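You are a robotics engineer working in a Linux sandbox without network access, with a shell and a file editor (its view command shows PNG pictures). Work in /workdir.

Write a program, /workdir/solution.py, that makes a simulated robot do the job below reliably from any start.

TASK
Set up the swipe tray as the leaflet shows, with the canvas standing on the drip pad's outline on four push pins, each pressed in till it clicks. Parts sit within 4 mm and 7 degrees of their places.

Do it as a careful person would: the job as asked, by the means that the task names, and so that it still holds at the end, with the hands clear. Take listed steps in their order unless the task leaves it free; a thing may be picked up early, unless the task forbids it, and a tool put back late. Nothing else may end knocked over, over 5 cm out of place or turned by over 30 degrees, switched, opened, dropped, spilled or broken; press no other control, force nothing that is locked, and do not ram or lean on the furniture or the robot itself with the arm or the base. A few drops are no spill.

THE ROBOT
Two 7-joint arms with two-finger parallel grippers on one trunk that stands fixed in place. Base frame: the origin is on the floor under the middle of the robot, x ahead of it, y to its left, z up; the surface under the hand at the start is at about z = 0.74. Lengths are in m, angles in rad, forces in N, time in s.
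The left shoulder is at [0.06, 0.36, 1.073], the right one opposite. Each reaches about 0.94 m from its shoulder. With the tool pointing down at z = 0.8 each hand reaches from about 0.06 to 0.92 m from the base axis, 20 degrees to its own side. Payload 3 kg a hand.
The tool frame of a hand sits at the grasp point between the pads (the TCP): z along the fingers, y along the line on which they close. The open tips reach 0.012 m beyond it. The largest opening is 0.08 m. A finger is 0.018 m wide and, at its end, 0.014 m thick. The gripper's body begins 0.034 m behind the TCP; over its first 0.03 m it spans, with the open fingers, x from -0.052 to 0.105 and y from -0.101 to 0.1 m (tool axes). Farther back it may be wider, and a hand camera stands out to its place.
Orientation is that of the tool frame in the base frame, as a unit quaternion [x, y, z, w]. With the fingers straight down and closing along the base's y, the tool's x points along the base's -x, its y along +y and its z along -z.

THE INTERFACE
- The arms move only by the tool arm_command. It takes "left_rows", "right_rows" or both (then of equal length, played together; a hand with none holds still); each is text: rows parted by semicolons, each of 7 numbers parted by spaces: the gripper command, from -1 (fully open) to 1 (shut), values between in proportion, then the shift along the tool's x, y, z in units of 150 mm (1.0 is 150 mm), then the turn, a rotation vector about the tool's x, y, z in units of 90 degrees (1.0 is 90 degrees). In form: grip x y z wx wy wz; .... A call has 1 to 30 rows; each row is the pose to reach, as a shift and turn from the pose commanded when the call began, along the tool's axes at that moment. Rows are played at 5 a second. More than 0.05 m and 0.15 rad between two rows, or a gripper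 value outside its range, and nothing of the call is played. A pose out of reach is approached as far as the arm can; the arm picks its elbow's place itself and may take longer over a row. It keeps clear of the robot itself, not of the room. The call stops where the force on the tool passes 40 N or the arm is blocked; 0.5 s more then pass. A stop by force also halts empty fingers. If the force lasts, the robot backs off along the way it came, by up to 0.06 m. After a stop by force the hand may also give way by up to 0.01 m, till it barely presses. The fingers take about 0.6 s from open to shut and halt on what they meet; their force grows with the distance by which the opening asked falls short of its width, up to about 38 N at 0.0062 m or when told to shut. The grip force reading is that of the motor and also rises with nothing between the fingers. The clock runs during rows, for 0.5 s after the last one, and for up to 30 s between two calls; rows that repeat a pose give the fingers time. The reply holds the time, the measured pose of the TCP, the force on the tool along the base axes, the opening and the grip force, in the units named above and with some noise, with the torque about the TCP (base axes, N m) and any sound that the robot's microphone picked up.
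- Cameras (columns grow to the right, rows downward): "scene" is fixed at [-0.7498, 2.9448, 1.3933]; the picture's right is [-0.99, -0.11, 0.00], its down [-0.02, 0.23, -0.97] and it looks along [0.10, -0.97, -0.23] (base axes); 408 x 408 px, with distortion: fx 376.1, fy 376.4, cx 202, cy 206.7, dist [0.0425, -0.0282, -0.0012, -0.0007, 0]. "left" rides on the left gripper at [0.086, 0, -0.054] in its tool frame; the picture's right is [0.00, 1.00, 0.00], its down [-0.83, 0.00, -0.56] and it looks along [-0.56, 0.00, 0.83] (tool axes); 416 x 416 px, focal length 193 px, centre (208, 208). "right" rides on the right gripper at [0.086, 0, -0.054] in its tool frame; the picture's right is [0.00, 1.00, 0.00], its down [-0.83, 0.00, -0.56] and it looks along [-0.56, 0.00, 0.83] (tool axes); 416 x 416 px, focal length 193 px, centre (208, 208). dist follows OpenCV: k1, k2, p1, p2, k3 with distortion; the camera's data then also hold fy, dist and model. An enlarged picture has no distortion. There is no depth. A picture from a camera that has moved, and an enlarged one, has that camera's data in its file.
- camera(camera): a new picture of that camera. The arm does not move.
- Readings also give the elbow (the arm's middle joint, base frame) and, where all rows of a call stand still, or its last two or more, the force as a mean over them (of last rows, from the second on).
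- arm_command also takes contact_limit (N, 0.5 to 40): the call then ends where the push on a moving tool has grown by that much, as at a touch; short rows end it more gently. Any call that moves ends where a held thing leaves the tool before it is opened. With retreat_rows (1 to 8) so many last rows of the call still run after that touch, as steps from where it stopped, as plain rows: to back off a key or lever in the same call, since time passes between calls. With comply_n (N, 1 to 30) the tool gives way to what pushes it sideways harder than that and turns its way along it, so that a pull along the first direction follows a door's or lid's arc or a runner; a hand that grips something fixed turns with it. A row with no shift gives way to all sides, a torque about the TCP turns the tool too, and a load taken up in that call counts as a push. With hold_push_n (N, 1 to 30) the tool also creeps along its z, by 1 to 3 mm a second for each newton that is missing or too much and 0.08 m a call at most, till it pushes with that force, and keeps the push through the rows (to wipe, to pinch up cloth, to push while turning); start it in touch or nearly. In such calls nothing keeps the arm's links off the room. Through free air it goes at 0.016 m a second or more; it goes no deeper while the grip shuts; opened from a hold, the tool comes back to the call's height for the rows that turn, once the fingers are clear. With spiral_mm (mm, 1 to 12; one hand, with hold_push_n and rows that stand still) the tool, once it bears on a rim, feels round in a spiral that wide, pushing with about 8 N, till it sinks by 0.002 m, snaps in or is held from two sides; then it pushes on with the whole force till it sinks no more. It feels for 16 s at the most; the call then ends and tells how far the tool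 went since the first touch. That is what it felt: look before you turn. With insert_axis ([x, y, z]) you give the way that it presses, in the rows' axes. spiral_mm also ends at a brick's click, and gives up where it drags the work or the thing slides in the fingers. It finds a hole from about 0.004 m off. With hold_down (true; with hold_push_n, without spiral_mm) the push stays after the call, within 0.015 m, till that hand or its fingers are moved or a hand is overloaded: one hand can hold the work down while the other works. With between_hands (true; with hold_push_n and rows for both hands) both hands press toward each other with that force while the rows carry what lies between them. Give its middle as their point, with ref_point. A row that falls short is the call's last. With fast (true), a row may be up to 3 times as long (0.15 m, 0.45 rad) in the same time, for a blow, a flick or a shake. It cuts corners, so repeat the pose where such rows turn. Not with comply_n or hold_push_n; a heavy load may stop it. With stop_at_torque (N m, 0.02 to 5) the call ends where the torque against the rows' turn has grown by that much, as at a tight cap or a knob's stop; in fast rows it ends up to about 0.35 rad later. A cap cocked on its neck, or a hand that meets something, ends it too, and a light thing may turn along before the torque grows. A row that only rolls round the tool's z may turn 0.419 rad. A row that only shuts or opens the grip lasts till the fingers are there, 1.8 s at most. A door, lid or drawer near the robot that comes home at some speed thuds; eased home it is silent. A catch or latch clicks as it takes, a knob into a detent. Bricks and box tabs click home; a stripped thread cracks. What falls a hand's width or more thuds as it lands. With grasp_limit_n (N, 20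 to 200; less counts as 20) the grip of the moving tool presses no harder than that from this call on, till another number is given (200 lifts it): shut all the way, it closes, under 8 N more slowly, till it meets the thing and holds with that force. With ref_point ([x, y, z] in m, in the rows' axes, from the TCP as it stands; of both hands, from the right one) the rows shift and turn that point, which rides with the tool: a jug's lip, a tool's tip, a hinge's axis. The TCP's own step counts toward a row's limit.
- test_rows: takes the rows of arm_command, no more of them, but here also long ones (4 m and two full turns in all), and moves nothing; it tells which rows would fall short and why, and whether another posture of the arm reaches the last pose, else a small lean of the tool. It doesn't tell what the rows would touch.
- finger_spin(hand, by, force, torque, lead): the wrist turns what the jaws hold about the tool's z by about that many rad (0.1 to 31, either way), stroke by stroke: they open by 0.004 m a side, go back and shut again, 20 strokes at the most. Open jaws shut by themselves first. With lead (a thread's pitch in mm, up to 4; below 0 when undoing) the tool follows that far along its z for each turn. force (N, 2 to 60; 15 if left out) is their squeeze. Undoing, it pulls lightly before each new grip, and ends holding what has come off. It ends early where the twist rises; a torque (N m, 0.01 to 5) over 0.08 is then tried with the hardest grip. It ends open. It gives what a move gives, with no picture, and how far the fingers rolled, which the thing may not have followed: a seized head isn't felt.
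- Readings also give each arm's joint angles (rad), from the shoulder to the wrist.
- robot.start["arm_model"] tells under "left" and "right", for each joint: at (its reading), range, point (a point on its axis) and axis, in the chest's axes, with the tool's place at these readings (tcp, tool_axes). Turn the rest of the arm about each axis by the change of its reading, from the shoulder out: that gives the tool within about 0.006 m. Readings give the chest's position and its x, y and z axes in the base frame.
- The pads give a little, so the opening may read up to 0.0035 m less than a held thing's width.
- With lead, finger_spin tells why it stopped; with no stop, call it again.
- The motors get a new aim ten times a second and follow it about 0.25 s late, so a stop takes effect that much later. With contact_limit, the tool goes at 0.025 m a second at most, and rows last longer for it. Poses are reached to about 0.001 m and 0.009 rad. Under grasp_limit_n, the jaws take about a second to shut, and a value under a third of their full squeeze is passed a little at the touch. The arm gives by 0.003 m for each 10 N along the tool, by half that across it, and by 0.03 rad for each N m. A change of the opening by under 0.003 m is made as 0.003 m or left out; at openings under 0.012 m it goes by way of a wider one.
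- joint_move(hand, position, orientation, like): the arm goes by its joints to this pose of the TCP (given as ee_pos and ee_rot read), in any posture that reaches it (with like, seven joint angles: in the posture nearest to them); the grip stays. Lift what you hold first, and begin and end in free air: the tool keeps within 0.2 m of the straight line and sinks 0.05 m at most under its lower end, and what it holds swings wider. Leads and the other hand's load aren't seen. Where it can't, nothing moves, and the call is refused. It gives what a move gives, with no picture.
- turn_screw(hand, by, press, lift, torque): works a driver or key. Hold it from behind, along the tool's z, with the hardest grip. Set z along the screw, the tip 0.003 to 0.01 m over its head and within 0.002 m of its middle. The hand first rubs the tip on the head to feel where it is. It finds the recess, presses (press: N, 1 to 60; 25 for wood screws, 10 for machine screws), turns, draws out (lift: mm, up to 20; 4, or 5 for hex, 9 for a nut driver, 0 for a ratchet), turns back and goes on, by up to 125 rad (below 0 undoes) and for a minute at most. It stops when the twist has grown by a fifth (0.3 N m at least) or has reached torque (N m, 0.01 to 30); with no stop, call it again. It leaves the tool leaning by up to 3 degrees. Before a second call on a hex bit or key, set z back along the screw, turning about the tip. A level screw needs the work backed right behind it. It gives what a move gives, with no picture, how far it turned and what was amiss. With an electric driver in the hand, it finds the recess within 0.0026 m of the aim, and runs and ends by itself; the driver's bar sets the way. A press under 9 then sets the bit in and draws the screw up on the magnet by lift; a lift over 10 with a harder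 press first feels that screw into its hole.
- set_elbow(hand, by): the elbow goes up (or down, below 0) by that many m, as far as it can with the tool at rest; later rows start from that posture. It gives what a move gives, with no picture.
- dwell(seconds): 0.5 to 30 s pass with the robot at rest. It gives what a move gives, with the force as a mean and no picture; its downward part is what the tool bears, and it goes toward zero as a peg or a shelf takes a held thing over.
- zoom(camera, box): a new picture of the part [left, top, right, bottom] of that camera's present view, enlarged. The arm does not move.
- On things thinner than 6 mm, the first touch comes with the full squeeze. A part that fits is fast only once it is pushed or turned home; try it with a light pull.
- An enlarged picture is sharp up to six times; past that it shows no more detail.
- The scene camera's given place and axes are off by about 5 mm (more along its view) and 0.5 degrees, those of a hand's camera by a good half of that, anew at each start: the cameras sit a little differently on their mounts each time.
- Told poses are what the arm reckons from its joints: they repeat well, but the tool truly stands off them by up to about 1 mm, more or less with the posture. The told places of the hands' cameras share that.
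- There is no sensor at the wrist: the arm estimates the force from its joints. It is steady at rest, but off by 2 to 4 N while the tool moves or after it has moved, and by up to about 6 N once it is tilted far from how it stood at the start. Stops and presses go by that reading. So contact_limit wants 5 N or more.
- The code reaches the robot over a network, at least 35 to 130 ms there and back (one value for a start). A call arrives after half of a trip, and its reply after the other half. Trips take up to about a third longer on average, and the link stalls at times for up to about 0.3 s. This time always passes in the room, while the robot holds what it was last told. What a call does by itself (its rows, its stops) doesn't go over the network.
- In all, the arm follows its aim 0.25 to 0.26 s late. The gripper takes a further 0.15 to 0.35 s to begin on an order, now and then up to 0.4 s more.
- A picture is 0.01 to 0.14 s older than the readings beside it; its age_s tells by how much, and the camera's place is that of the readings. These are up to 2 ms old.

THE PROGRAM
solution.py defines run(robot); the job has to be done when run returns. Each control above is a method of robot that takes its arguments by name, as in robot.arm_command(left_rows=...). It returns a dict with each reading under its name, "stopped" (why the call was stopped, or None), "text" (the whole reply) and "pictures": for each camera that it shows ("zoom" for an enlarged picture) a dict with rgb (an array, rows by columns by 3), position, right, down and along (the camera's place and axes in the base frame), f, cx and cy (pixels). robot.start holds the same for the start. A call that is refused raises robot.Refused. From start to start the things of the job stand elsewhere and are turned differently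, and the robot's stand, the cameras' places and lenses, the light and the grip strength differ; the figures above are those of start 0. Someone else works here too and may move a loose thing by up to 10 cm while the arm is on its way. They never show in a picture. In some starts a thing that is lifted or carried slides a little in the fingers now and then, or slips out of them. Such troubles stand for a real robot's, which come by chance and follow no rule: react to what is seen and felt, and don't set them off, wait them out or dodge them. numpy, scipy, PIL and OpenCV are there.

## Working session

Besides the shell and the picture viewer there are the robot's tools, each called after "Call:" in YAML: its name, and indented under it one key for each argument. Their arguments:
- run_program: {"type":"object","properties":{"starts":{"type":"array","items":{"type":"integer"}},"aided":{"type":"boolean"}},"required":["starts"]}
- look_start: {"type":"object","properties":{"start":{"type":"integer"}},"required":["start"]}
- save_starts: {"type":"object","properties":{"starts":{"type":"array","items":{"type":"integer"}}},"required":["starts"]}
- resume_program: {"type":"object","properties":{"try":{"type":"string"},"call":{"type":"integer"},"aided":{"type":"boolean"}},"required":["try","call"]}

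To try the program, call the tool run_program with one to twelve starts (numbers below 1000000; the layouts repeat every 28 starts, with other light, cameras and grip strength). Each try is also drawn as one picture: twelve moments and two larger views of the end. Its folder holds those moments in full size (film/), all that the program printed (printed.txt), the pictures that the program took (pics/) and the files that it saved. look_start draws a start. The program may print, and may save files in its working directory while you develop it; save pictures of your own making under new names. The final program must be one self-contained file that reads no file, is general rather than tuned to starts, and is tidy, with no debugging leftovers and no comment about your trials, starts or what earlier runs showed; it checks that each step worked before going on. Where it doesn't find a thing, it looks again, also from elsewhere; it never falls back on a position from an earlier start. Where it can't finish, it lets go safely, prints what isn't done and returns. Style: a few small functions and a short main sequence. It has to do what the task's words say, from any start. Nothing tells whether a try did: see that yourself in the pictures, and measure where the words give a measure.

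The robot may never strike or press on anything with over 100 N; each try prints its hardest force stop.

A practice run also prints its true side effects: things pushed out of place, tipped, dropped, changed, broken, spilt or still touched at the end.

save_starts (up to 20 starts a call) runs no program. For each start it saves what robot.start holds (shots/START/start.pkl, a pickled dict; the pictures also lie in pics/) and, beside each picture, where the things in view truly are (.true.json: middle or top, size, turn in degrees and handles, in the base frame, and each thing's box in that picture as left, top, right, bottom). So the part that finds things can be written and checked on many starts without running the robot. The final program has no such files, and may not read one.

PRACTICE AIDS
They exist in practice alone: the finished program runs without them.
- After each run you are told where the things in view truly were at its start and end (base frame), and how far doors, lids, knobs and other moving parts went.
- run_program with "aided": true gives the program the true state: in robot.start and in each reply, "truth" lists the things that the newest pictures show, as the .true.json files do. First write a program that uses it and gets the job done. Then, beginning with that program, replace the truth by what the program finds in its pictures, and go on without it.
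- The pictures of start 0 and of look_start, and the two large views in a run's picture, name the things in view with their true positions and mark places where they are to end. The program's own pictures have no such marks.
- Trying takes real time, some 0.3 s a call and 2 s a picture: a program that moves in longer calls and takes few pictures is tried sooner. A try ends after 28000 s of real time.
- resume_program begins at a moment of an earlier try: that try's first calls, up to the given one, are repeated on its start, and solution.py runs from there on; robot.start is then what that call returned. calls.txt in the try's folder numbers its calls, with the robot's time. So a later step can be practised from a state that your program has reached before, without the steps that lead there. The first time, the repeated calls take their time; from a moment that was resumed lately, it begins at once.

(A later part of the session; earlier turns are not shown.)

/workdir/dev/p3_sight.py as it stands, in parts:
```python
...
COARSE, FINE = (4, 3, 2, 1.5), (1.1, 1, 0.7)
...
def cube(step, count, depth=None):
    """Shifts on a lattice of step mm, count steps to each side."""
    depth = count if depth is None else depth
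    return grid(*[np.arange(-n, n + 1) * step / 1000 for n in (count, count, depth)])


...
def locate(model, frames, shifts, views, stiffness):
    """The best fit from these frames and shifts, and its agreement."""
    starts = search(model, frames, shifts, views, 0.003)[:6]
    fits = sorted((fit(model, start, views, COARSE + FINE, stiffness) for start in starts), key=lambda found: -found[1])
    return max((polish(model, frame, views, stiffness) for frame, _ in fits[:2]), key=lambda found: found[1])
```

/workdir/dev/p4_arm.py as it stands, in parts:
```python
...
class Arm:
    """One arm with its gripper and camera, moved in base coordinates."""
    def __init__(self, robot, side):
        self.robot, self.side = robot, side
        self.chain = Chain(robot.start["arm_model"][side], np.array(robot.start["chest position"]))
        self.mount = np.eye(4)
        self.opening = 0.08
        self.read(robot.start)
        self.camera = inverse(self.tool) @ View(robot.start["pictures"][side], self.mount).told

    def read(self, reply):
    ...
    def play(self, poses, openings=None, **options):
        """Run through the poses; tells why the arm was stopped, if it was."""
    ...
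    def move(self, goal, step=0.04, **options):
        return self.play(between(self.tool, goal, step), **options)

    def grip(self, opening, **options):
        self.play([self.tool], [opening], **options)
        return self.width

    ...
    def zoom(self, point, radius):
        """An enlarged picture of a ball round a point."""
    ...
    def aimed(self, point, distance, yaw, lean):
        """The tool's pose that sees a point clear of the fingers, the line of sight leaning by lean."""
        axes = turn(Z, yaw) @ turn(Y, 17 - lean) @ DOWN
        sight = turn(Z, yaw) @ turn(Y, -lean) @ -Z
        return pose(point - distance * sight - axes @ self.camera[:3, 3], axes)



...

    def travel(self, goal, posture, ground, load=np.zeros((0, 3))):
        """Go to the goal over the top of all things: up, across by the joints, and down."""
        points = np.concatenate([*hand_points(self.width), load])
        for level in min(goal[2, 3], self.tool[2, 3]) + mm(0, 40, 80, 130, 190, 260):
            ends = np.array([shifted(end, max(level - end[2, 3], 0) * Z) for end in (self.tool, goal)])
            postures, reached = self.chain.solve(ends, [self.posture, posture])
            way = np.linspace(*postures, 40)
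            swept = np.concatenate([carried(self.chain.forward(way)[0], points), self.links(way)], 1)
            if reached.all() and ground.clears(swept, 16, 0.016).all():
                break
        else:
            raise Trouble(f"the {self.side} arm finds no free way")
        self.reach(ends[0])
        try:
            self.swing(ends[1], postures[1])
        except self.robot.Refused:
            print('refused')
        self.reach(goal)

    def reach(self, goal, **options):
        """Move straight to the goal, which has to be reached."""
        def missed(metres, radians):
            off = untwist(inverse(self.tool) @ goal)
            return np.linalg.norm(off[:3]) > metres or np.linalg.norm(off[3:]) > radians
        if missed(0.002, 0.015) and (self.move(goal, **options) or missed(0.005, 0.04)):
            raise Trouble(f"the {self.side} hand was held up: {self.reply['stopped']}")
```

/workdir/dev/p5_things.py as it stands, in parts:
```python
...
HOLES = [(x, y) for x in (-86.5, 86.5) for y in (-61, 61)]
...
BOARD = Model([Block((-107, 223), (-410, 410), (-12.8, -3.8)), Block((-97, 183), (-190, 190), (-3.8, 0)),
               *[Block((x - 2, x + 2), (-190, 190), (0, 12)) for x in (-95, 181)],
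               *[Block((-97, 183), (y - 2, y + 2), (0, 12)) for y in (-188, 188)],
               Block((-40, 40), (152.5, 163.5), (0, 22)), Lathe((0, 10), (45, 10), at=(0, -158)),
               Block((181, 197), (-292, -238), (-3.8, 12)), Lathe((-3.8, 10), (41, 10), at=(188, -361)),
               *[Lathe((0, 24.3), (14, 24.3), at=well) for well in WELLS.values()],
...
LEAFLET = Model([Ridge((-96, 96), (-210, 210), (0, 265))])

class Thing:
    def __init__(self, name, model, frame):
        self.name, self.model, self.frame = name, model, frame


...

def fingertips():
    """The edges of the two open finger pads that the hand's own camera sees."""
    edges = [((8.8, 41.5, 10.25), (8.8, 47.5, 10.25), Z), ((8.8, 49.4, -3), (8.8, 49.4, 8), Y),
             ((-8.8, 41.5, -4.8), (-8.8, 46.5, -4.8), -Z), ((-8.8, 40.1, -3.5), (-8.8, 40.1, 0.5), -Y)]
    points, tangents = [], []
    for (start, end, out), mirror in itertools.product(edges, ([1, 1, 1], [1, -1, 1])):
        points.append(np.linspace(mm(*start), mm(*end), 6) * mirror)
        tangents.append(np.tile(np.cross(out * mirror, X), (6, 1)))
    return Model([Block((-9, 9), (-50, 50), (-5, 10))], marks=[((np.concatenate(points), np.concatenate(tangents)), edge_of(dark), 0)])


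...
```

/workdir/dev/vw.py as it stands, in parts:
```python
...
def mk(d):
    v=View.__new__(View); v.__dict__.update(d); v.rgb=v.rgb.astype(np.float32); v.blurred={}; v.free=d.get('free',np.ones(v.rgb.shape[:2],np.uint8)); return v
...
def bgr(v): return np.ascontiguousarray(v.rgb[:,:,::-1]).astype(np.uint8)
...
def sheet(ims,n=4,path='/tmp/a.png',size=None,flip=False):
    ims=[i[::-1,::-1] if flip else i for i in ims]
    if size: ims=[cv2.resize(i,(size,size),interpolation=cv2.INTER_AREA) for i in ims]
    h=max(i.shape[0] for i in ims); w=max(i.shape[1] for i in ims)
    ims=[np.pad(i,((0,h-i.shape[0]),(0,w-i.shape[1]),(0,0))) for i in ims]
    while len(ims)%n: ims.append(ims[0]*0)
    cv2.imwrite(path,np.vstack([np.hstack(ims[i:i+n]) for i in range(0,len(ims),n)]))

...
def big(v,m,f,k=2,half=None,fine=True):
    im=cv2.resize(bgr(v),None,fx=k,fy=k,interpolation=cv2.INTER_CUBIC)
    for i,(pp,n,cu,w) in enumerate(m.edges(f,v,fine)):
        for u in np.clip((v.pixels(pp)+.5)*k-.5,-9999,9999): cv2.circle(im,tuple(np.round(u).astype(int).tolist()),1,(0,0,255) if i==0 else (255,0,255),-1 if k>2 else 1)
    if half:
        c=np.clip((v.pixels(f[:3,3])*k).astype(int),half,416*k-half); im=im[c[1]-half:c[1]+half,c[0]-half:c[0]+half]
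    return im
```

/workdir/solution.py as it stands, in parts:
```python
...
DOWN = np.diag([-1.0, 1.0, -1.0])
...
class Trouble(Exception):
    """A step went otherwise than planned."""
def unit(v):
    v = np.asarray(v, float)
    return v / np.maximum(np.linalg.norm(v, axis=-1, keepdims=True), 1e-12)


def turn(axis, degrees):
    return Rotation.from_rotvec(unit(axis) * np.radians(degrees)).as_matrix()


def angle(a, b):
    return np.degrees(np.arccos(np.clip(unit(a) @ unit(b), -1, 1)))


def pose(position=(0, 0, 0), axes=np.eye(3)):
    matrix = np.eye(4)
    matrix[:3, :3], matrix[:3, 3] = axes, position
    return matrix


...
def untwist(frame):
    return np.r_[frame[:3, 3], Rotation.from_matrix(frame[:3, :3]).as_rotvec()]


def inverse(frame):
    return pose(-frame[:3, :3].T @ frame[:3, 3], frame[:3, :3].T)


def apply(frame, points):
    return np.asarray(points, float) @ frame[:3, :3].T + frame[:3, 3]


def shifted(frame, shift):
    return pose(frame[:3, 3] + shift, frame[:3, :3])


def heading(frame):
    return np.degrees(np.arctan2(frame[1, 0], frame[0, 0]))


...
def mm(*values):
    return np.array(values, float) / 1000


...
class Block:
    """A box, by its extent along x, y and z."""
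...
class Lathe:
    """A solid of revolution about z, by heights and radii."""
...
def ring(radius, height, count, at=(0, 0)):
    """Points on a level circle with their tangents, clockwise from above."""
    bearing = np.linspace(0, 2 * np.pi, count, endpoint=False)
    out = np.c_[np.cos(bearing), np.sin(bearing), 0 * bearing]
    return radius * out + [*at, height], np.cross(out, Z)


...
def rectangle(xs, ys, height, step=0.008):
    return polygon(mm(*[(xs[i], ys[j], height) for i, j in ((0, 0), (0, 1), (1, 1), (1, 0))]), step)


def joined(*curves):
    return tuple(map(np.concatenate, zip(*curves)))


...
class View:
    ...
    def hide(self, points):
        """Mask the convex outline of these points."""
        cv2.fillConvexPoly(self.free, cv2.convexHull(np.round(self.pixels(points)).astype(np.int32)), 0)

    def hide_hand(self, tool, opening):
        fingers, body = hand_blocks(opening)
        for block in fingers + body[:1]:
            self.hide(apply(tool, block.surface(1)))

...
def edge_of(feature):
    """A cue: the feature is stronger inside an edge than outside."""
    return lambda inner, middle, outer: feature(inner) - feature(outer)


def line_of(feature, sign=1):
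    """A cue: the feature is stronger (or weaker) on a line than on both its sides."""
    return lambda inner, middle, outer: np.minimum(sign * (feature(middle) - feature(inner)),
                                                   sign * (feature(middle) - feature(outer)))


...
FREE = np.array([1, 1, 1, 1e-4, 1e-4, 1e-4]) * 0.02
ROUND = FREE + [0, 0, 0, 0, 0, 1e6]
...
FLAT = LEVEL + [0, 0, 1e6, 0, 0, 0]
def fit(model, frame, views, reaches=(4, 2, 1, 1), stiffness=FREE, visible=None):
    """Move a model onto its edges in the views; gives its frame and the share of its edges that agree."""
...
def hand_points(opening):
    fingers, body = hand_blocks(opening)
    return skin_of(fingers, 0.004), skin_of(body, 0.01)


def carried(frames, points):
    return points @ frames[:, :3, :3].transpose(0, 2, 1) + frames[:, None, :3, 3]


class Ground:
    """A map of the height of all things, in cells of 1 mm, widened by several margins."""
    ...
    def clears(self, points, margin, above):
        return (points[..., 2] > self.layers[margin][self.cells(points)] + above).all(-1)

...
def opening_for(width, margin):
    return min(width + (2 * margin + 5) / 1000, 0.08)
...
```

View /tmp/a.png

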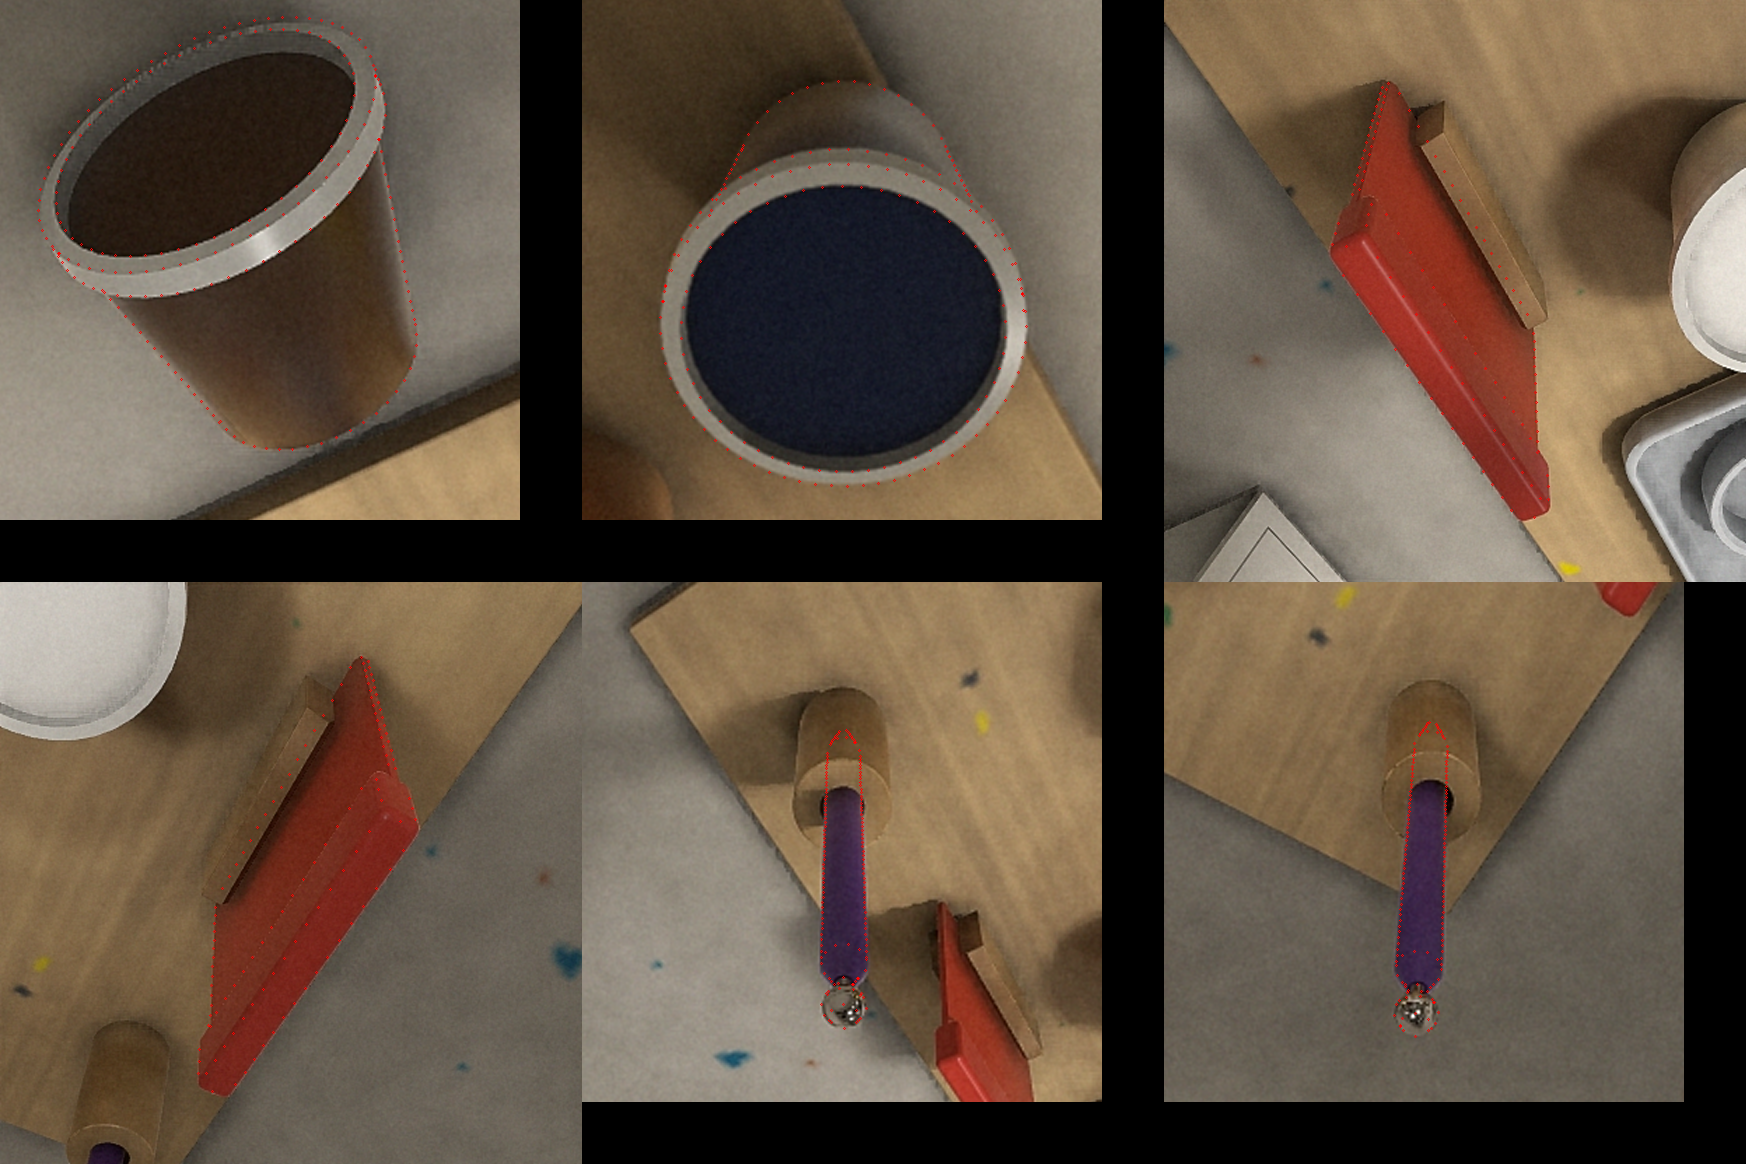

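```bash
cd /workdir; python3 - <<'E'
p='dev/p5_things.py'; s=open(p).read()
a=s.index("class Thing:"); b=s.index("def fingertips")
s=s[:a]+'''class Part(Model):
    """A model of something to be handled, with the ways it rests and the ways to grip it."""

    def __init__(self, solids, cue, marks=(), *, tilts, grasps, width, round=True, squeeze=200):
        super().__init__(solids, cue, marks)
        self.attitudes = np.array([pose(axes=turn(Z, yaw) @ turn(Y, tilt)) for tilt in tilts
                                   for yaw in (range(0, 360, 20) if tilt % 180 or not round else [0])])
        self.spins = np.array([pose(axes=turn(Z, spin)) for spin in range(0, 360, 15 if round else 180)])
        self.grasps, self.effort = map(np.array, zip(*grasps))
        self.width, self.round, self.squeeze = width / 1000, round, squeeze
        self.stiffness = ROUND if round else FREE


class Thing:
    """Something on the table, by its model and its frame."""

    def __init__(self, name, model, frame):
        self.name, self.model, self.frame = name, model, frame

    @property
    def place(self):
        return self.frame[:3, 3]

    @property
    def tilt(self):
        return angle(self.frame[:3, 2], Z)


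def grasps_at(point, pitches, backs, yaw=0, effort=0):
    """Tool poses that close on a point of a part, pitched about the closing line and drawn back by some mm."""
    return [(pose(mm(*point), turn(Z, yaw) @ turn(Y, pitch) @ DOWN) @ pose(mm(0, 0, -back)), effort + 0.05 * back)
            for pitch in pitches for back in backs]


PIN_HEAD = ((-11.5, 12.35), (-9.65, 12.35), (-6, 6), (3.5, 6), (7.4, 11.05), (10.35, 11.05), (11.5, 0.2))
PIN = Part([Lathe(*PIN_HEAD), Lathe((-21.5, 0.1), (-18, 1.1), (-11, 1.1))], edge_of(green), tilts=(0, 40, 94, 180), width=25,
           grasps=grasps_at((0, 0, 8.9), range(-130, 131, 5), (0, 6.5))
           + grasps_at((0, 0, -10.5), range(90, 271, 10), (4,), effort=0.5))
POT = Part([Lathe((-22.5, 17.7), (18, 23.2), (18.1, 25), (22.4, 25), (22.5, 22.2))], any_edge, tilts=(0, 80, 180), width=50,
           grasps=grasps_at((0, 0, 20), range(-170, 181, 10), (0, 5)), squeeze=20)
CARD = Part([Block((-0.8, 0.8), (-35, 35), (-37.3, 23)), Block((-3.5, 3.5), (-34.3, 34.3), (22.5, 37.6))], edge_of(red),
            tilts=(0, 88), width=8, round=False, grasps=grasps_at((0, 0, 30), range(-30, 31, 10), (0,), yaw=90))
STYLUS = Part([Lathe((-65, 1), (-50, 4.35), (47.7, 4.35), (54.2, 1.4), (57, 1.4), (58, 3), (61, 4), (64, 2.6), (65, 0.2))],
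              edge_of(purple), tilts=(0, 90), width=9, grasps=grasps_at((0, 0, 38), range(-90, 91, 10), (0, 8)))

STRETCHER = [*[Block((-101.5, 101.5), ys, (-8.5, 8.5)) for ys in ((-76, -50), (50, 76))],
             *[Block(xs, (-76, 76), (-8.5, 8.5)) for xs in ((-101.5, -75.5), (75.5, 101.5))],
             Block((-101, 101), (-75.5, 75.5), (-8.4, -6.5))]
BORDER = (rectangle((-96.5, 96.5), (-71, 71), 8.5), edge_of(wooden), 0)
RINGS = (joined(*[ring(0.005, 0.0085, 12, mm(*hole)) for hole in HOLES]), line_of(dark), 0.001)
BAR_GRASPS = [grasp for point, yaw in (((0, 63, 0), 0), ((88.5, 0, 0), 90)) for flip in (0, 180)
              for grasp in grasps_at(point, (-15, 0, 15), (8,), yaw + flip, yaw / 200)]
CANVAS = Part(STRETCHER, any_edge, [BORDER, RINGS], tilts=(0,), width=26, round=False, grasps=BAR_GRASPS)


'''+s[b:]
open(p,'w').write(s)
p='dev/p4_arm.py'; s=open(p).read()
s=s.replace('''    def travel(self, goal, posture, ground, load=np.zeros((0, 3))):
        """Go to the goal over the top of all things: up, across by the joints, and down."""
        points = np.concatenate([*hand_points(self.width), load])
''','''    def travel(self, goal, posture, ground):
        """Go to the goal over the top of all things: up, across by the joints, and down."""
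        load = apply(self.hold, self.held.model.hull) if self.held else np.zeros((0, 3))
        points = np.concatenate([*hand_points(round(self.width, 2)), load])
''')
s=s.replace('''        self.opening = 0.08
''','''        self.opening = 0.08
        self.held = self.hold = None
''')
open(p,'w').write(s)
E
cat > dev/p7_handle.py <<'E'


# ---------------------------------------------------------------- looking closely

HOVER = 0.05 * Z


def squared(frame, across):
    """A round part's frame, spun so that its y axis lies as near as it can to across."""
    x = np.cross(across, frame[:3, 2])
    return pose(frame[:3, 3], np.column_stack([unit(x), np.cross(frame[:3, 2], unit(x)), frame[:3, 2]]))


def close_views(arm, ground, point, radius):
    """Two enlarged pictures of a place from different sides."""
    options = np.array([(distance + radius, yaw, lean) for distance in (0.14, 0.22)
                        for yaw in range(-150, 181, 30) for lean in (15, 28, 40)])
    goals = np.array([arm.aimed(point, *option) for option in options])
    eyes = (goals @ arm.camera)[:, :3, 3]
    free = ground.clears(carried(goals, np.concatenate(hand_points(0.08))), 16, 0.02)
    free &= ground.clears(np.linspace(point, eyes, 40, axis=1)[:, 8:], 2, 0)
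    postures, costs = arm.postures(goals, ground)
    costs = np.where(free, costs + 8 * options[:, 0] + np.abs(options[:, 2] - 28) / 40, np.inf)
    sights = unit(eyes - point)
    pairs = costs[:, None] + costs + 40 * np.maximum(sights @ sights.T - 0.75, 0)
    if not np.isfinite(pairs.min()):
        raise Trouble("there is no place to look from")
    views = []
    for k in np.unravel_index(pairs.argmin(), pairs.shape):
        arm.travel(goals[k], postures[k], ground)
        views.append(arm.zoom(point, radius))
    return views


def inspect(scene, arm, thing):
    """Measure a part, and its near neighbours, from close by."""
    views = close_views(arm, scene.ground(), thing.place, thing.model.radius + 0.035)
    for other in scene.parts:
        if other is thing or np.linalg.norm(other.place - thing.place) < 0.05 and other.model.radius < 0.04:
            model = other.model
            frames = [other.frame] + [shifted(attitude, other.place) for attitude in model.attitudes if model.round]
            frame, agreement = locate(model, frames, cube(3, 3, 1), views, model.stiffness)
            note('inspect', other.name, frame, agreement, views=views, model=model)
            if agreement > 0.4:
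                level = np.cross(Z, frame[:3, 2]) if angle(frame[:3, 2], Z) % 175 > 5 else Y
                other.frame = squared(frame, level) if model.round else frame
            elif other is thing:
                raise Trouble(f"the {thing.name} is not where it was")


def confirm(arm, thing):
    """Make sure by one picture that a part has not been moved."""
    view = arm.zoom(thing.place, thing.model.radius + 0.01)
    frame, agreement = fit(thing.model, thing.frame, [view], (2, 1.5) + FINE, FLAT)
    note('confirm', thing.name, frame, agreement, frame[:3, 3] - thing.place, views=[view], model=thing.model)
    if agreement < 0.35 or np.linalg.norm(frame[:3, 3] - thing.place) > 0.003:
        raise Trouble(f"the {thing.name} has been moved")


# ---------------------------------------------------------------- picking and placing

def appraise(arm, ground, tools, width, limit=120):
    """The cost of each tool pose round a part (endless where it won't do), its posture and its fingers' margin."""
    shape, tools = tools.shape[:-2], tools.reshape(-1, 4, 4)
    tilts, rolls = np.degrees(np.arccos(np.clip(-tools[:, 2, 2], -1, 1))), np.abs(tools[:, 2, 1])
    room, postures = np.zeros(len(tools), int), np.zeros((len(tools), 7))
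    upright = (tilts < 72) & (rolls < 0.3)
    room[upright] = ground.room(tools[upright], width)
    costs = np.where(room > 0, (tilts / 40) ** 2 + 3 * rolls + 3 / np.maximum(room, 1), np.inf)
    free = np.isfinite(costs)
    if free.any():
        postures[free], strain = arm.postures(tools[free], ground)
        costs[free] += strain
    return costs.reshape(shape), postures.reshape(*shape, 7), room.reshape(shape)


def plan(scene, arm, thing, goals, effort=0):
    """The cheapest grasp that also lets the part be set at one of the goals: its cost, pose, posture and margin."""
    model, ground = thing.model, scene.ground()
    tools = thing.frame @ model.spins[:, None] @ model.grasps
    wanted = np.isfinite(model.effort + effort) & (-(goals[:, None] @ model.grasps)[..., 2, 2].min(0) > 0.3)
    costs, postures, room = appraise(arm, ground, tools[:, wanted], model.width)
    usable = np.isfinite(costs).any(0)
    if not usable.any():
        return np.inf, None, None, None
    costs = costs + (model.effort + effort)[wanted]
    costs[:, usable] += appraise(arm, ground, goals[:, None] @ model.grasps[wanted][usable], model.width)[0].min(0)
    best = np.unravel_index(costs.argmin(), costs.shape)
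    return costs[best], tools[:, wanted][best], postures[best], room[best]


def pick(scene, arm, thing, tool, posture, room):
    arm.travel(shifted(tool, HOVER), posture, scene.ground())
    arm.grip(opening_for(thing.model.width, room))
    confirm(arm, thing)
    arm.reach(tool, contact_limit=10)
    arm.grip(0, grasp_limit_n=thing.model.squeeze)
    note('gripped', thing.name, inverse(arm.tool) @ thing.frame, arm.width, room)
    if not thing.model.width - 0.007 < arm.width < thing.model.width + 0.003:
        raise Trouble(f"the fingers missed the {thing.name}")
    arm.held, arm.hold = thing, inverse(arm.tool) @ thing.frame
    if thing.model.round:
        arm.hold = squared(arm.hold, Y)
    arm.reach(shifted(tool, HOVER))
    weigh_up(arm)


def weigh_up(arm):
    """Measure how the part lies in the fingers."""
    thing, model = arm.held, arm.held.model
    if arm.width < model.width - 0.007:
        arm.held = None
        raise Trouble(f"the {thing.name} has slipped out")
    frame = arm.tool @ arm.hold
    view = arm.zoom(frame[:3, 3], model.radius + 0.008)
    view.hide_hand(arm.tool, arm.width)
    frame, agreement = locate(model, [frame], cube(3, 1), [view], model.stiffness)
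    note('in hand', thing.name, inverse(arm.tool) @ frame, agreement, untwist(inverse(arm.hold) @ inverse(arm.tool) @ frame), views=[view], model=model, frame=frame)
    arm.hold = inverse(arm.tool) @ frame


def carry(scene, arm, goals):
    """Bring the held part over the handiest of the goals; gives that goal and the fingers' margin there."""
    ground = scene.ground()
    tools = goals @ inverse(arm.hold)
    costs, postures, room = appraise(arm, ground, tools, arm.held.model.width)
    if not np.isfinite(costs.min()):
        raise Trouble(f"the {arm.held.name} cannot be set down as it is held")
    best = costs.argmin()
    arm.travel(shifted(tools[best], HOVER), postures[best], ground)
    weigh_up(arm)
    return goals[best], room[best]


def release(arm, room):
    thing = arm.held
    thing.frame, arm.held = arm.tool @ arm.hold, None
    arm.grip(opening_for(thing.model.width, room))
    arm.reach(shifted(arm.tool, HOVER))


def resting(model, spots, tilt):
    """Frames for a part at rest on these spots with that tilt, in every direction."""
    attitudes = [pose(axes=turn(Z, yaw) @ turn(Y, tilt) @ turn(Z, spin))
                 for yaw in range(0, 360, 30) for spin in ((0, 180) if tilt else (0,))]
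    height = -apply(attitudes[0], model.skin)[:, 2].min()
    return np.array([shifted(attitude, spot + height * Z) for spot in spots for attitude in attitudes])
E
cat > dev/dbg.py <<'E'


# ---- debugging aids
import pickle, time
np.set_printoptions(precision=4, suppress=True, linewidth=200)
LOG = open('log.txt', 'w')
STORE = []
CALLS = [0]
def note(*args, views=(), model=None, frame=None):
    out = []
    for a in args:
        if isinstance(a, np.ndarray) and a.shape == (4, 4):
            if frame is None: frame = a
            out.append('[%.1f %.1f %.1f | tilt %.1f dir %.1f yaw %.1f]' % (*(a[:3, 3] * 1000), angle(a[:3, 2], Z), np.degrees(np.arctan2(a[1, 2], a[0, 2])), heading(a)))
        elif isinstance(a, np.ndarray): out.append(str(np.round(a * 1000, 1).tolist()))
        elif isinstance(a, float): out.append('%.4g' % a)
        else: out.append(str(a))
    tag = ''
    if views:
        tag = '#%d' % len(STORE)
        name = [k for k, v in globals().items() if v is model]
        STORE.append(dict(args=out, frame=frame, model=name[0] if name else None, views=[dict(vars(v), rgb=v.rgb.astype(np.uint8), blurred={}) for v in views]))
        pickle.dump(STORE[-1], open('v%03d.pkl' % (len(STORE) - 1), 'wb')); STORE[-1] = None
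    print('c%d' % CALLS[0], *out, tag, file=LOG, flush=True)
class Counted:
    def __init__(self, robot): self.robot = robot; self.start = robot.start; self.Refused = robot.Refused
    def __getattr__(self, name):
        def call(**k):
            CALLS[0] += 1
            r = getattr(self.robot, name)(**k)
            extra = [l for l in r['text'].split('\n') if l and not l.startswith(('left', 'right', 'chest', 'time', 'pictures'))]
            if extra: note('   ', name, extra)
            return r
        return call
E
cat > dev/t1.py <<'E'

class Scene:
    def __init__(self, robot):
        self.robot=robot
        self.arms=self.left,self.right=Arm(robot,'left'),Arm(robot,'right')
        tr=robot.start['truth']
        tray=np.array([t for t in tr if t['name']=='swipe tray'][0]['centre'])
        self.board=Thing('board',BOARD,pose([tray[0]-0.043,tray[1],0.7528]))
        lf=[t for t in tr if 'leaflet' in t['name']][0]
        self.fixed=[self.board,Thing('l',LEAFLET,pose([*lf['centre'][:2],0.74],turn(Z,lf['yaw']+90))),Thing('m',LEAFLET,pose([tray[0]+0.45,tray[1]+0.42,0.74]))]
        self.parts=[]
        self.from_truth(tr)
    def from_truth(self,tr):
        self.parts=[]
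        for t in tr:
            nm=t['name']; c=np.array(t['centre'])
            m=PIN if 'pin' in nm else POT if 'pot' in nm else CARD if 'card' in nm else STYLUS if 'stylus' in nm else CANVAS if 'canvas' in nm else None
            if m: self.parts.append(Thing(nm,m,pose(c+(0.005*Z*np.cos(np.radians(t['tilt'])) if m is PIN else 0),turn(Z,0 if m.round else t['yaw'])@turn(Y,t['tilt']))))
    def ground(self):
        return Ground(self.fixed+[p for p in self.parts if all(p is not a.held for a in self.arms)],0.74)
    def park(self,A):
        g=pose([0.35,0.52*(1 if A is self.left else -1),1.1],DOWN); G=self.ground()
        A.travel(g,A.postures(g[None],G)[0][0],G)
    def calibrate(self,A):
        P=self.board.place; G=self.ground(); s=1 if A is self.left else -1
        vs=[]
        for yaw,lean,d in ((0,0,0.36),(-70*s,40,0.3),(50*s,35,0.3)):
            g=A.aimed(P,d,yaw,lean); A.travel(g,A.postures(g[None],G)[0][0],G); vs.append(A.zoom(P,0.15))
        g=pose(P+[0,0,0.11],turn(Y,45)@DOWN); A.travel(g,A.postures(g[None],G)[0][0],G)
        f=A.zoom(A.tool[:3,3],0.06); f.free[:]=1
        A.mount,self.board.frame,rms=calibrate(self.board.frame,vs,A.tool,f)
        note('cal',untwist(A.mount),self.board.frame)

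def seats(canvas,holes):
    return np.array([canvas.frame@pose(mm(*h,20))@s for h in holes for s in PIN.spins])
def insert(scene,arm,canvas,holes):
    goal,room=carry(scene,arm,seats(canvas,holes))
    hole=min(holes,key=lambda h:np.linalg.norm(apply(canvas.frame,mm(*h,20))-goal[:3,3]))
    seat=inverse(canvas.frame)@goal
    v=arm.zoom(goal[:3,3],0.06); v.hide(apply(arm.tool@arm.hold,PIN.hull))
    f,a=fit(CANVAS,canvas.frame,[v],(2,1.5)+FINE,FLAT)
    note('canvas',f,a,(f@seat)[:3,3]-goal[:3,3],views=[v],model=CANVAS)
    goal=f@seat; tool=goal@inverse(arm.hold)
    arm.reach(shifted(tool,0.012*Z))
    note('above',arm.tool,arm.tool[:3,3]-tool[:3,3],arm.force/1000)
    st=arm.play([arm.tool]*3,hold_push_n=28,spiral_mm=4,insert_axis=(arm.tool[:3,:3].T@-Z).tolist())
    note('pressed',st,arm.tool[:3,3]-tool[:3,3],arm.force/1000)
    release(arm,room); holes.remove(hole)
def run(robot):
    robot=Counted(robot)
    scene=Scene(robot); L=scene.left
    scene.park(scene.right); scene.calibrate(L)
    canvas=[p for p in scene.parts if p.model is CANVAS][0]
    holes=list(HOLES)
    pitch=np.degrees(np.arccos(-PIN.grasps[:,2,2].clip(-1,1)))
    pins=[p for p in scene.parts if p.model is PIN]
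    inspect(scene,L,canvas)
    for k,pin in enumerate(pins):
      try:
        for attempt in range(4):
            inspect(scene,L,pin)
            lim=45 if k%2 else 12
            cost,*g=plan(scene,L,pin,seats(canvas,holes),np.where(pitch<lim,pitch/30,np.inf))
            note('plan direct',cost)
            if np.isfinite(cost):
                pick(scene,L,pin,*g); insert(scene,L,canvas,holes); inspect(scene,L,pin); break
            spots=apply(scene.board.frame,mm((20,30,0)))
            goals=resting(PIN,spots,94 if pin.tilt>130 or (k%2 and attempt==0) else 41)
            if k%2 and attempt==0: goals=goals[goals[:,1,2]>0.6]
            else: goals=goals[goals[:,0,2]*-0.5+goals[:,1,2]>0.2]
            cost,*g=plan(scene,L,pin,goals); note('plan rest',cost,g[0])
            pick(scene,L,pin,*g)
            goal,room=carry(scene,L,goals); note('goal',goal,L.tool)
            L.reach(shifted(goal@inverse(L.hold),0.0005*Z),contact_limit=8)
            note('down',L.tool@L.hold,L.force/1000)
            release(L,room)
      except Trouble as e:
        note('TROUBLE',e); L.held=None; L.grip(0.05); L.move(shifted(L.tool,0.08*Z))
    scene.park(L)
E
cat > dev/b.sh <<'E'
#!/bin/sh
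cd /workdir; cat dev/p[0-9]*.py dev/dbg.py "$@" > solution.py; python3 -m py_compile solution.py
E
chmod +x dev/b.sh; dev/b.sh dev/t1.py; cat >> dev/vw.py <<'E'
def note(*a,**k): pass
def stored(run,k):
    d=pickle.load(open(glob.glob(f'/workdir/runs/{run}*')[0]+'/v%03d.pkl'%k,'rb')); d['views']=[mk(v) for v in d['views']]; d['model']=globals().get(d['model']); return d
def show(run,ks,n=5,size=380):
    ims=[]
    for k in ks:
        d=stored(run,k)
        for v in d['views']:
            im=(big(v,d['model'],d['frame'],2) if d['model'] else cv2.resize(bgr(v),None,fx=2,fy=2))
            im=im[::-1,::-1].copy(); cv2.putText(im,'%d %s'%(k,d['args'][0]),(8,40),0,1.3,(0,255,255),3); ims.append(im)
    sheet(ims,n,size=size)
E
```

```text
(no output)
```

Call:
run_program:
  starts: [2]
  aided: true

```text
start 2: the program crashed; ended at 118 s after 57 calls; force stops 0; side effects: none; picture: runs/013_start2/film.png
truly, at the start (base frame, m): small blank canvas middle [0.43, 0.257, 0.757], turned 177.0 degrees; white paint pot middle [0.553, -0.274, 0.771], turned -72.0 degrees; copper paint pot middle [0.455, -0.295, 0.771], turned -90.0 degrees; teal paint pot middle [0.512, -0.364, 0.771], turned -172.0 degrees; navy paint pot middle [0.37, -0.295, 0.771], turned -90.0 degrees; umber paint pot middle [0.501, -0.496, 0.761], turned 174.0 degrees; yellow paint pot middle [0.423, -0.397, 0.771], turned 106.0 degrees; swipe card middle [0.617, -0.3, 0.787], turned 0.0 degrees; dotting stylus middle [0.614, -0.396, 0.814], turned -90.0 degrees; giant push pin middle [0.701, 0.261, 0.752], turned 10.0 degrees; giant push pin middle [0.568, 0.316, 0.761], turned -35.0 degrees; giant push pin middle [0.673, 0.021, 0.752], turned 1.0 degrees; giant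 push pin middle [0.633, 0.331, 0.761], turned 173.0 degrees; swipe tray middle [0.47, -0.035, 0.773], turned -90.0 degrees; swipe board middle [0.485, -0.035, 0.767], turned -90.0 degrees; swipe tray leaflet middle [0.82, -0.046, 0.873], turned -92.0 degrees
truly, at the end (base frame, m): small blank canvas middle [0.418, 0.26, 0.757], turned 176.0 degrees; white paint pot middle [0.553, -0.274, 0.771], turned -72.0 degrees; copper paint pot middle [0.455, -0.295, 0.771], turned -90.0 degrees; teal paint pot middle [0.512, -0.364, 0.771], turned -172.0 degrees; navy paint pot middle [0.37, -0.295, 0.771], turned -90.0 degrees; umber paint pot middle [0.501, -0.496, 0.761], turned 174.0 degrees; yellow paint pot middle [0.423, -0.397, 0.771], turned 106.0 degrees; swipe card middle [0.617, -0.3, 0.787], turned 0.0 degrees; dotting stylus middle [0.614, -0.396, 0.814], turned -90.0 degrees; giant push pin middle [0.505, 0.193, 0.776], turned -64.0 degrees; giant push pin middle [0.568, 0.316, 0.761], turned -35.0 degrees; giant push pin middle [0.673, 0.021, 0.752], turned 1.0 degrees; giant push pin middle [0.633, 0.331, 0.761], turned 173.0 degrees; swipe tray middle [0.47, -0.035, 0.773], turned -90.0 degrees; swipe board middle [0.485, -0.035, 0.767], turned -90.0 degrees; mailer leaflet middle [0.974, 0.485, 0.873], turned -90.0 degrees
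Traceback (most recent call last):
  File "solution.py", line 1003, in run
    pick(scene,L,pin,*g)
    ~~~~^^^^^^^^^^^^^^^^
  File "solution.py", line 843, in pick
    arm.travel(shifted(tool, HOVER), posture, scene.ground())
               ~~~~~~~^^^^^^^^^^^^^
  File "solution.py", line 57, in shifted
    return pose(frame[:3, 3] + shift, frame[:3, :3])
                ~~~~~^^^^^^^
TypeError: 'NoneType' object is not subscriptable
```

```bash
cd /workdir; cat runs/013_start2/log.txt | cut -c1-330; python3 -c "
from dev.vw import *
show('013',range(1,13),6,320)"
```

```text
c3     zoom ['2.36 times; it has an f, cx and cy of its own'] 
c5     zoom ['1.98 times; it has an f, cx and cy of its own'] 
c7     zoom ['1.98 times; it has an f, cx and cy of its own'] 
c9     zoom ['1.54 times; it has an f, cx and cy of its own'] 
c9 cal [1.0, -3.3, 5.2, 0.2, 2.0, -0.9] [427.5 -35.3 753.5 | tilt 0.0 dir 71.6 yaw -0.0] 
c11     zoom ['1.81 times; it has an f, cx and cy of its own'] 
c13     zoom ['1.81 times; it has an f, cx and cy of its own'] 
c13 inspect small blank canvas [430.5 257.1 757.5 | tilt 0.1 dir -176.0 yaw 177.2] 0.8451 #0
c15     zoom ['3.36 times; it has an f, cx and cy of its own'] 
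c17     zoom ['3.36 times; it has an f, cx and cy of its own'] 
c17 inspect giant push pin [700.5 265.6 751.4 | tilt 94.5 dir 103.9 yaw -80.3] 0.6261 #1
c17 plan direct inf 
c17 plan rest 2.5 [697.8 276.4 756.9 | tilt 160.5 dir -76.1 yaw 103.9] 
c20     zoom ['4.52 times; it has an f, cx and cy of its own'] 
c20 confirm giant push pin [700.6 265.7 751.3 | tilt 94.5 dir 103.9 yaw -76.1] 0.6945 [0.1, 0.0, -0.1] #2
c22 gripped giant push pin [-8.2 0.5 8.6 | tilt 105.1 dir -0.1 yaw 0.6] 0.0208 8 
c24     zoom ['3.36 times; it has an f, cx and cy of its own'] 
c24 in hand giant push pin [-7.8 -0.3 7.9 | tilt 106.3 dir -1.4 yaw 180.0] 0.8853 [0.6, -0.7, 0.6, 21.6, 20.8, -0.1] #3
c28     zoom ['3.30 times; it has an f, cx and cy of its own'] 
c28 in hand giant push pin [-6.7 0.1 8.3 | tilt 107.7 dir -1.6 yaw 179.8] 0.8481 [-0.7, 0.4, 0.9, 3.2, 23.4, 0.3] #4
c28 goal [447.5 -5.3 770.3 | tilt 41.0 dir 150.0 yaw -30.0] [446.6 -3.7 831.0 | tilt 147.4 dir 150.5 yaw 148.2] 
c29 down [447.0 -4.8 770.7 | tilt 40.7 dir 149.9 yaw -30.1] [0.4, 1.3, 1.0] 
c33     zoom ['3.36 times; it has an f, cx and cy of its own'] 
c35     zoom ['3.36 times; it has an f, cx and cy of its own'] 
c35 inspect giant push pin [448.4 -6.0 769.6 | tilt 40.4 dir 149.6 yaw 160.0] 0.7386 #5
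c35 plan direct 2.838 
c38     zoom ['4.84 times; it has an f, cx and cy of its own'] 
c38 confirm giant push pin [448.8 -6.2 770.1 | tilt 40.4 dir 149.6 yaw 149.6] 0.8152 [0.5, -0.2, 0.5] #6
c40 gripped giant push pin [1.8 -0.3 8.8 | tilt 169.9 dir 179.4 yaw 179.9] 0.0208 8 
c42     zoom ['3.25 times; it has an f, cx and cy of its own'] 
c42 in hand giant push pin [0.8 0.4 10.6 | tilt 170.0 dir 179.4 yaw -179.9] 0.6566 [1.4, 0.7, -1.6, -0.1, -2.1, -1.3] #7
c44     zoom ['3.30 times; it has an f, cx and cy of its own'] 
c44 in hand giant push pin [2.2 -0.1 9.0 | tilt 172.3 dir 179.2 yaw 180.0] 0.713 [-1.7, -0.5, 1.4, 0.1, -39.9, 1.2] #8
c45     zoom ['2.39 times; it has an f, cx and cy of its own'] 
c45 canvas [430.3 256.8 757.5 | tilt 0.1 dir -176.0 yaw 177.3] 0.8134 [-0.2, -0.1, -0.0] #9
c46 above [514.5 191.4 798.6 | tilt 171.8 dir -16.8 yaw 162.4] [-0.1, -0.1, 11.8] [1.2, 1.8, 0.3] 
c47     arm_command ['the left tool went since the first touch: [-0.0037, -0.0001, -0.0044]'] 
c47 pressed None [-4.0, -0.0, 2.4] [-1.0, -5.2, 9.2] 
c51     zoom ['3.36 times; it has an f, cx and cy of its own'] 
c53     zoom ['3.36 times; it has an f, cx and cy of its own'] 
c53 inspect giant push pin [507.5 192.5 781.1 | tilt 19.4 dir -9.6 yaw -0.5] 0.7683 #10
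c55     zoom ['3.36 times; it has an f, cx and cy of its own'] 
c57     zoom ['3.36 times; it has an f, cx and cy of its own'] 
c57 inspect giant push pin [572.5 319.2 760.4 | tilt 94.2 dir 41.7 yaw -140.9] 0.673 #11
c57 plan direct inf 
c57 plan rest inf None Traceback (most recent call last):
  File "<string>", line 3, in <module>
    show('013',range(1,13),6,320)
    ~~~~^^^^^^^^^^^^^^^^^^^^^^^^^
  File "/workdir/dev/vw.py", line 52, in show
    d=stored(run,k)
  File "/workdir/dev/vw.py", line 48, in stored
    d=pickle.load(open(glob.glob(f'/workdir/runs/{run}*')[0]+'/v%03d.pkl'%k,'rb')); d['views']=[mk(v) for v in d['views']]; d['model']=globals().get(d['model']); return d
                  ~~~~^^^^^^^^^^^^^^^^^^^^^^^^^^^^^^^^^^^^^^^^^^^^^^^^^^^^^^^^^^^
FileNotFoundError: [Errno 2] No such file or directory: '/workdir/runs/013_start2/v012.pkl'
```

View /tmp/a.png

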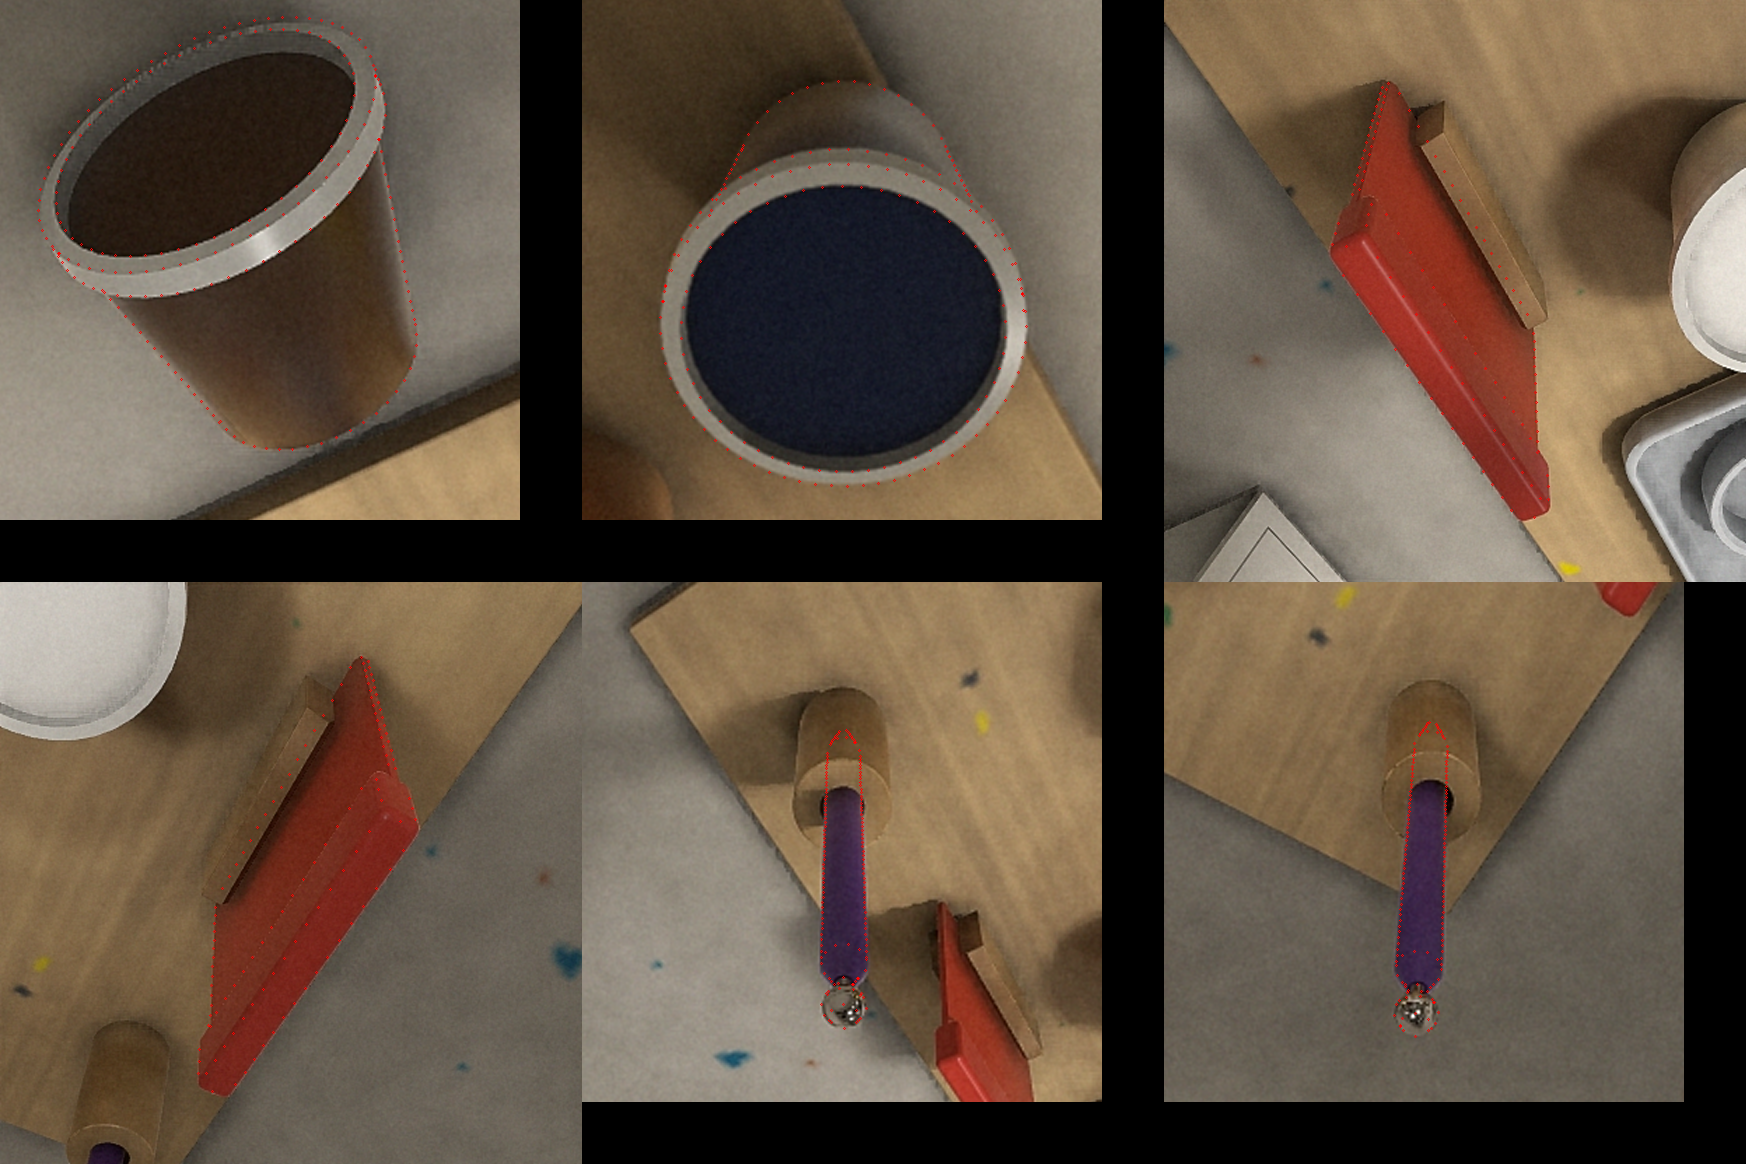

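```bash
cd /workdir; sed -i "s/if l and not l.startswith((/if l and 'cx and cy' not in l and not l.startswith((/" dev/dbg.py; python3 -c "
from dev.vw import *
ims=[]
for k in (3,7,8,9,10):
    d=stored('013',k); v=d['views'][0]; im=big(v,d['model'],d['frame'],3 if k<9 else 1.5,312); im[cv2.resize(v.free,im.shape[:2])==0]//= (1 if k<9 else 2); ims.append(im[::-1,::-1])
d=stored('013',8); ims.append(cv2.resize(bgr(d['views'][0])*d['views'][0].free[...,None],(624,624))[::-1,::-1])
sheet(ims,3)"
```

```text
Traceback (most recent call last):
  File "<string>", line 5, in <module>
    d=stored('013',k); v=d['views'][0]; im=big(v,d['model'],d['frame'],3 if k<9 else 1.5,312); im[cv2.resize(v.free,im.shape[:2])==0]//= (1 if k<9 else 2); ims.append(im[::-1,::-1])
                                           ~~~^^^^^^^^^^^^^^^^^^^^^^^^^^^^^^^^^^^^^^^^^^^^^^^
  File "/workdir/dev/vw.py", line 44, in big
    c=np.clip((v.pixels(f[:3,3])*k).astype(int),half,416*k-half); im=im[c[1]-half:c[1]+half,c[0]-half:c[0]+half]
                                                                     ~~^^^^^^^^^^^^^^^^^^^^^^^^^^^^^^^^^^^^^^^^^
TypeError: slice indices must be integers or None or have an __index__ method
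```

```bash
cd /workdir; sed -i 's/half,416\*k-half)/half,int(416*k)-half)/' dev/vw.py; python3 -c "
from dev.vw import *
ims=[]
for k in (3,7,8,9,10):
    d=stored('013',k); v=d['views'][0]; im=big(v,d['model'],d['frame'],3 if k<9 else 1.3,270); ims.append(im[::-1,::-1])
d=stored('013',8); ims.append(cv2.resize(bgr(d['views'][0])*d['views'][0].free[...,None],(540,540))[::-1,::-1])
sheet(ims,3)" && echo ok
```

```text
ok
```

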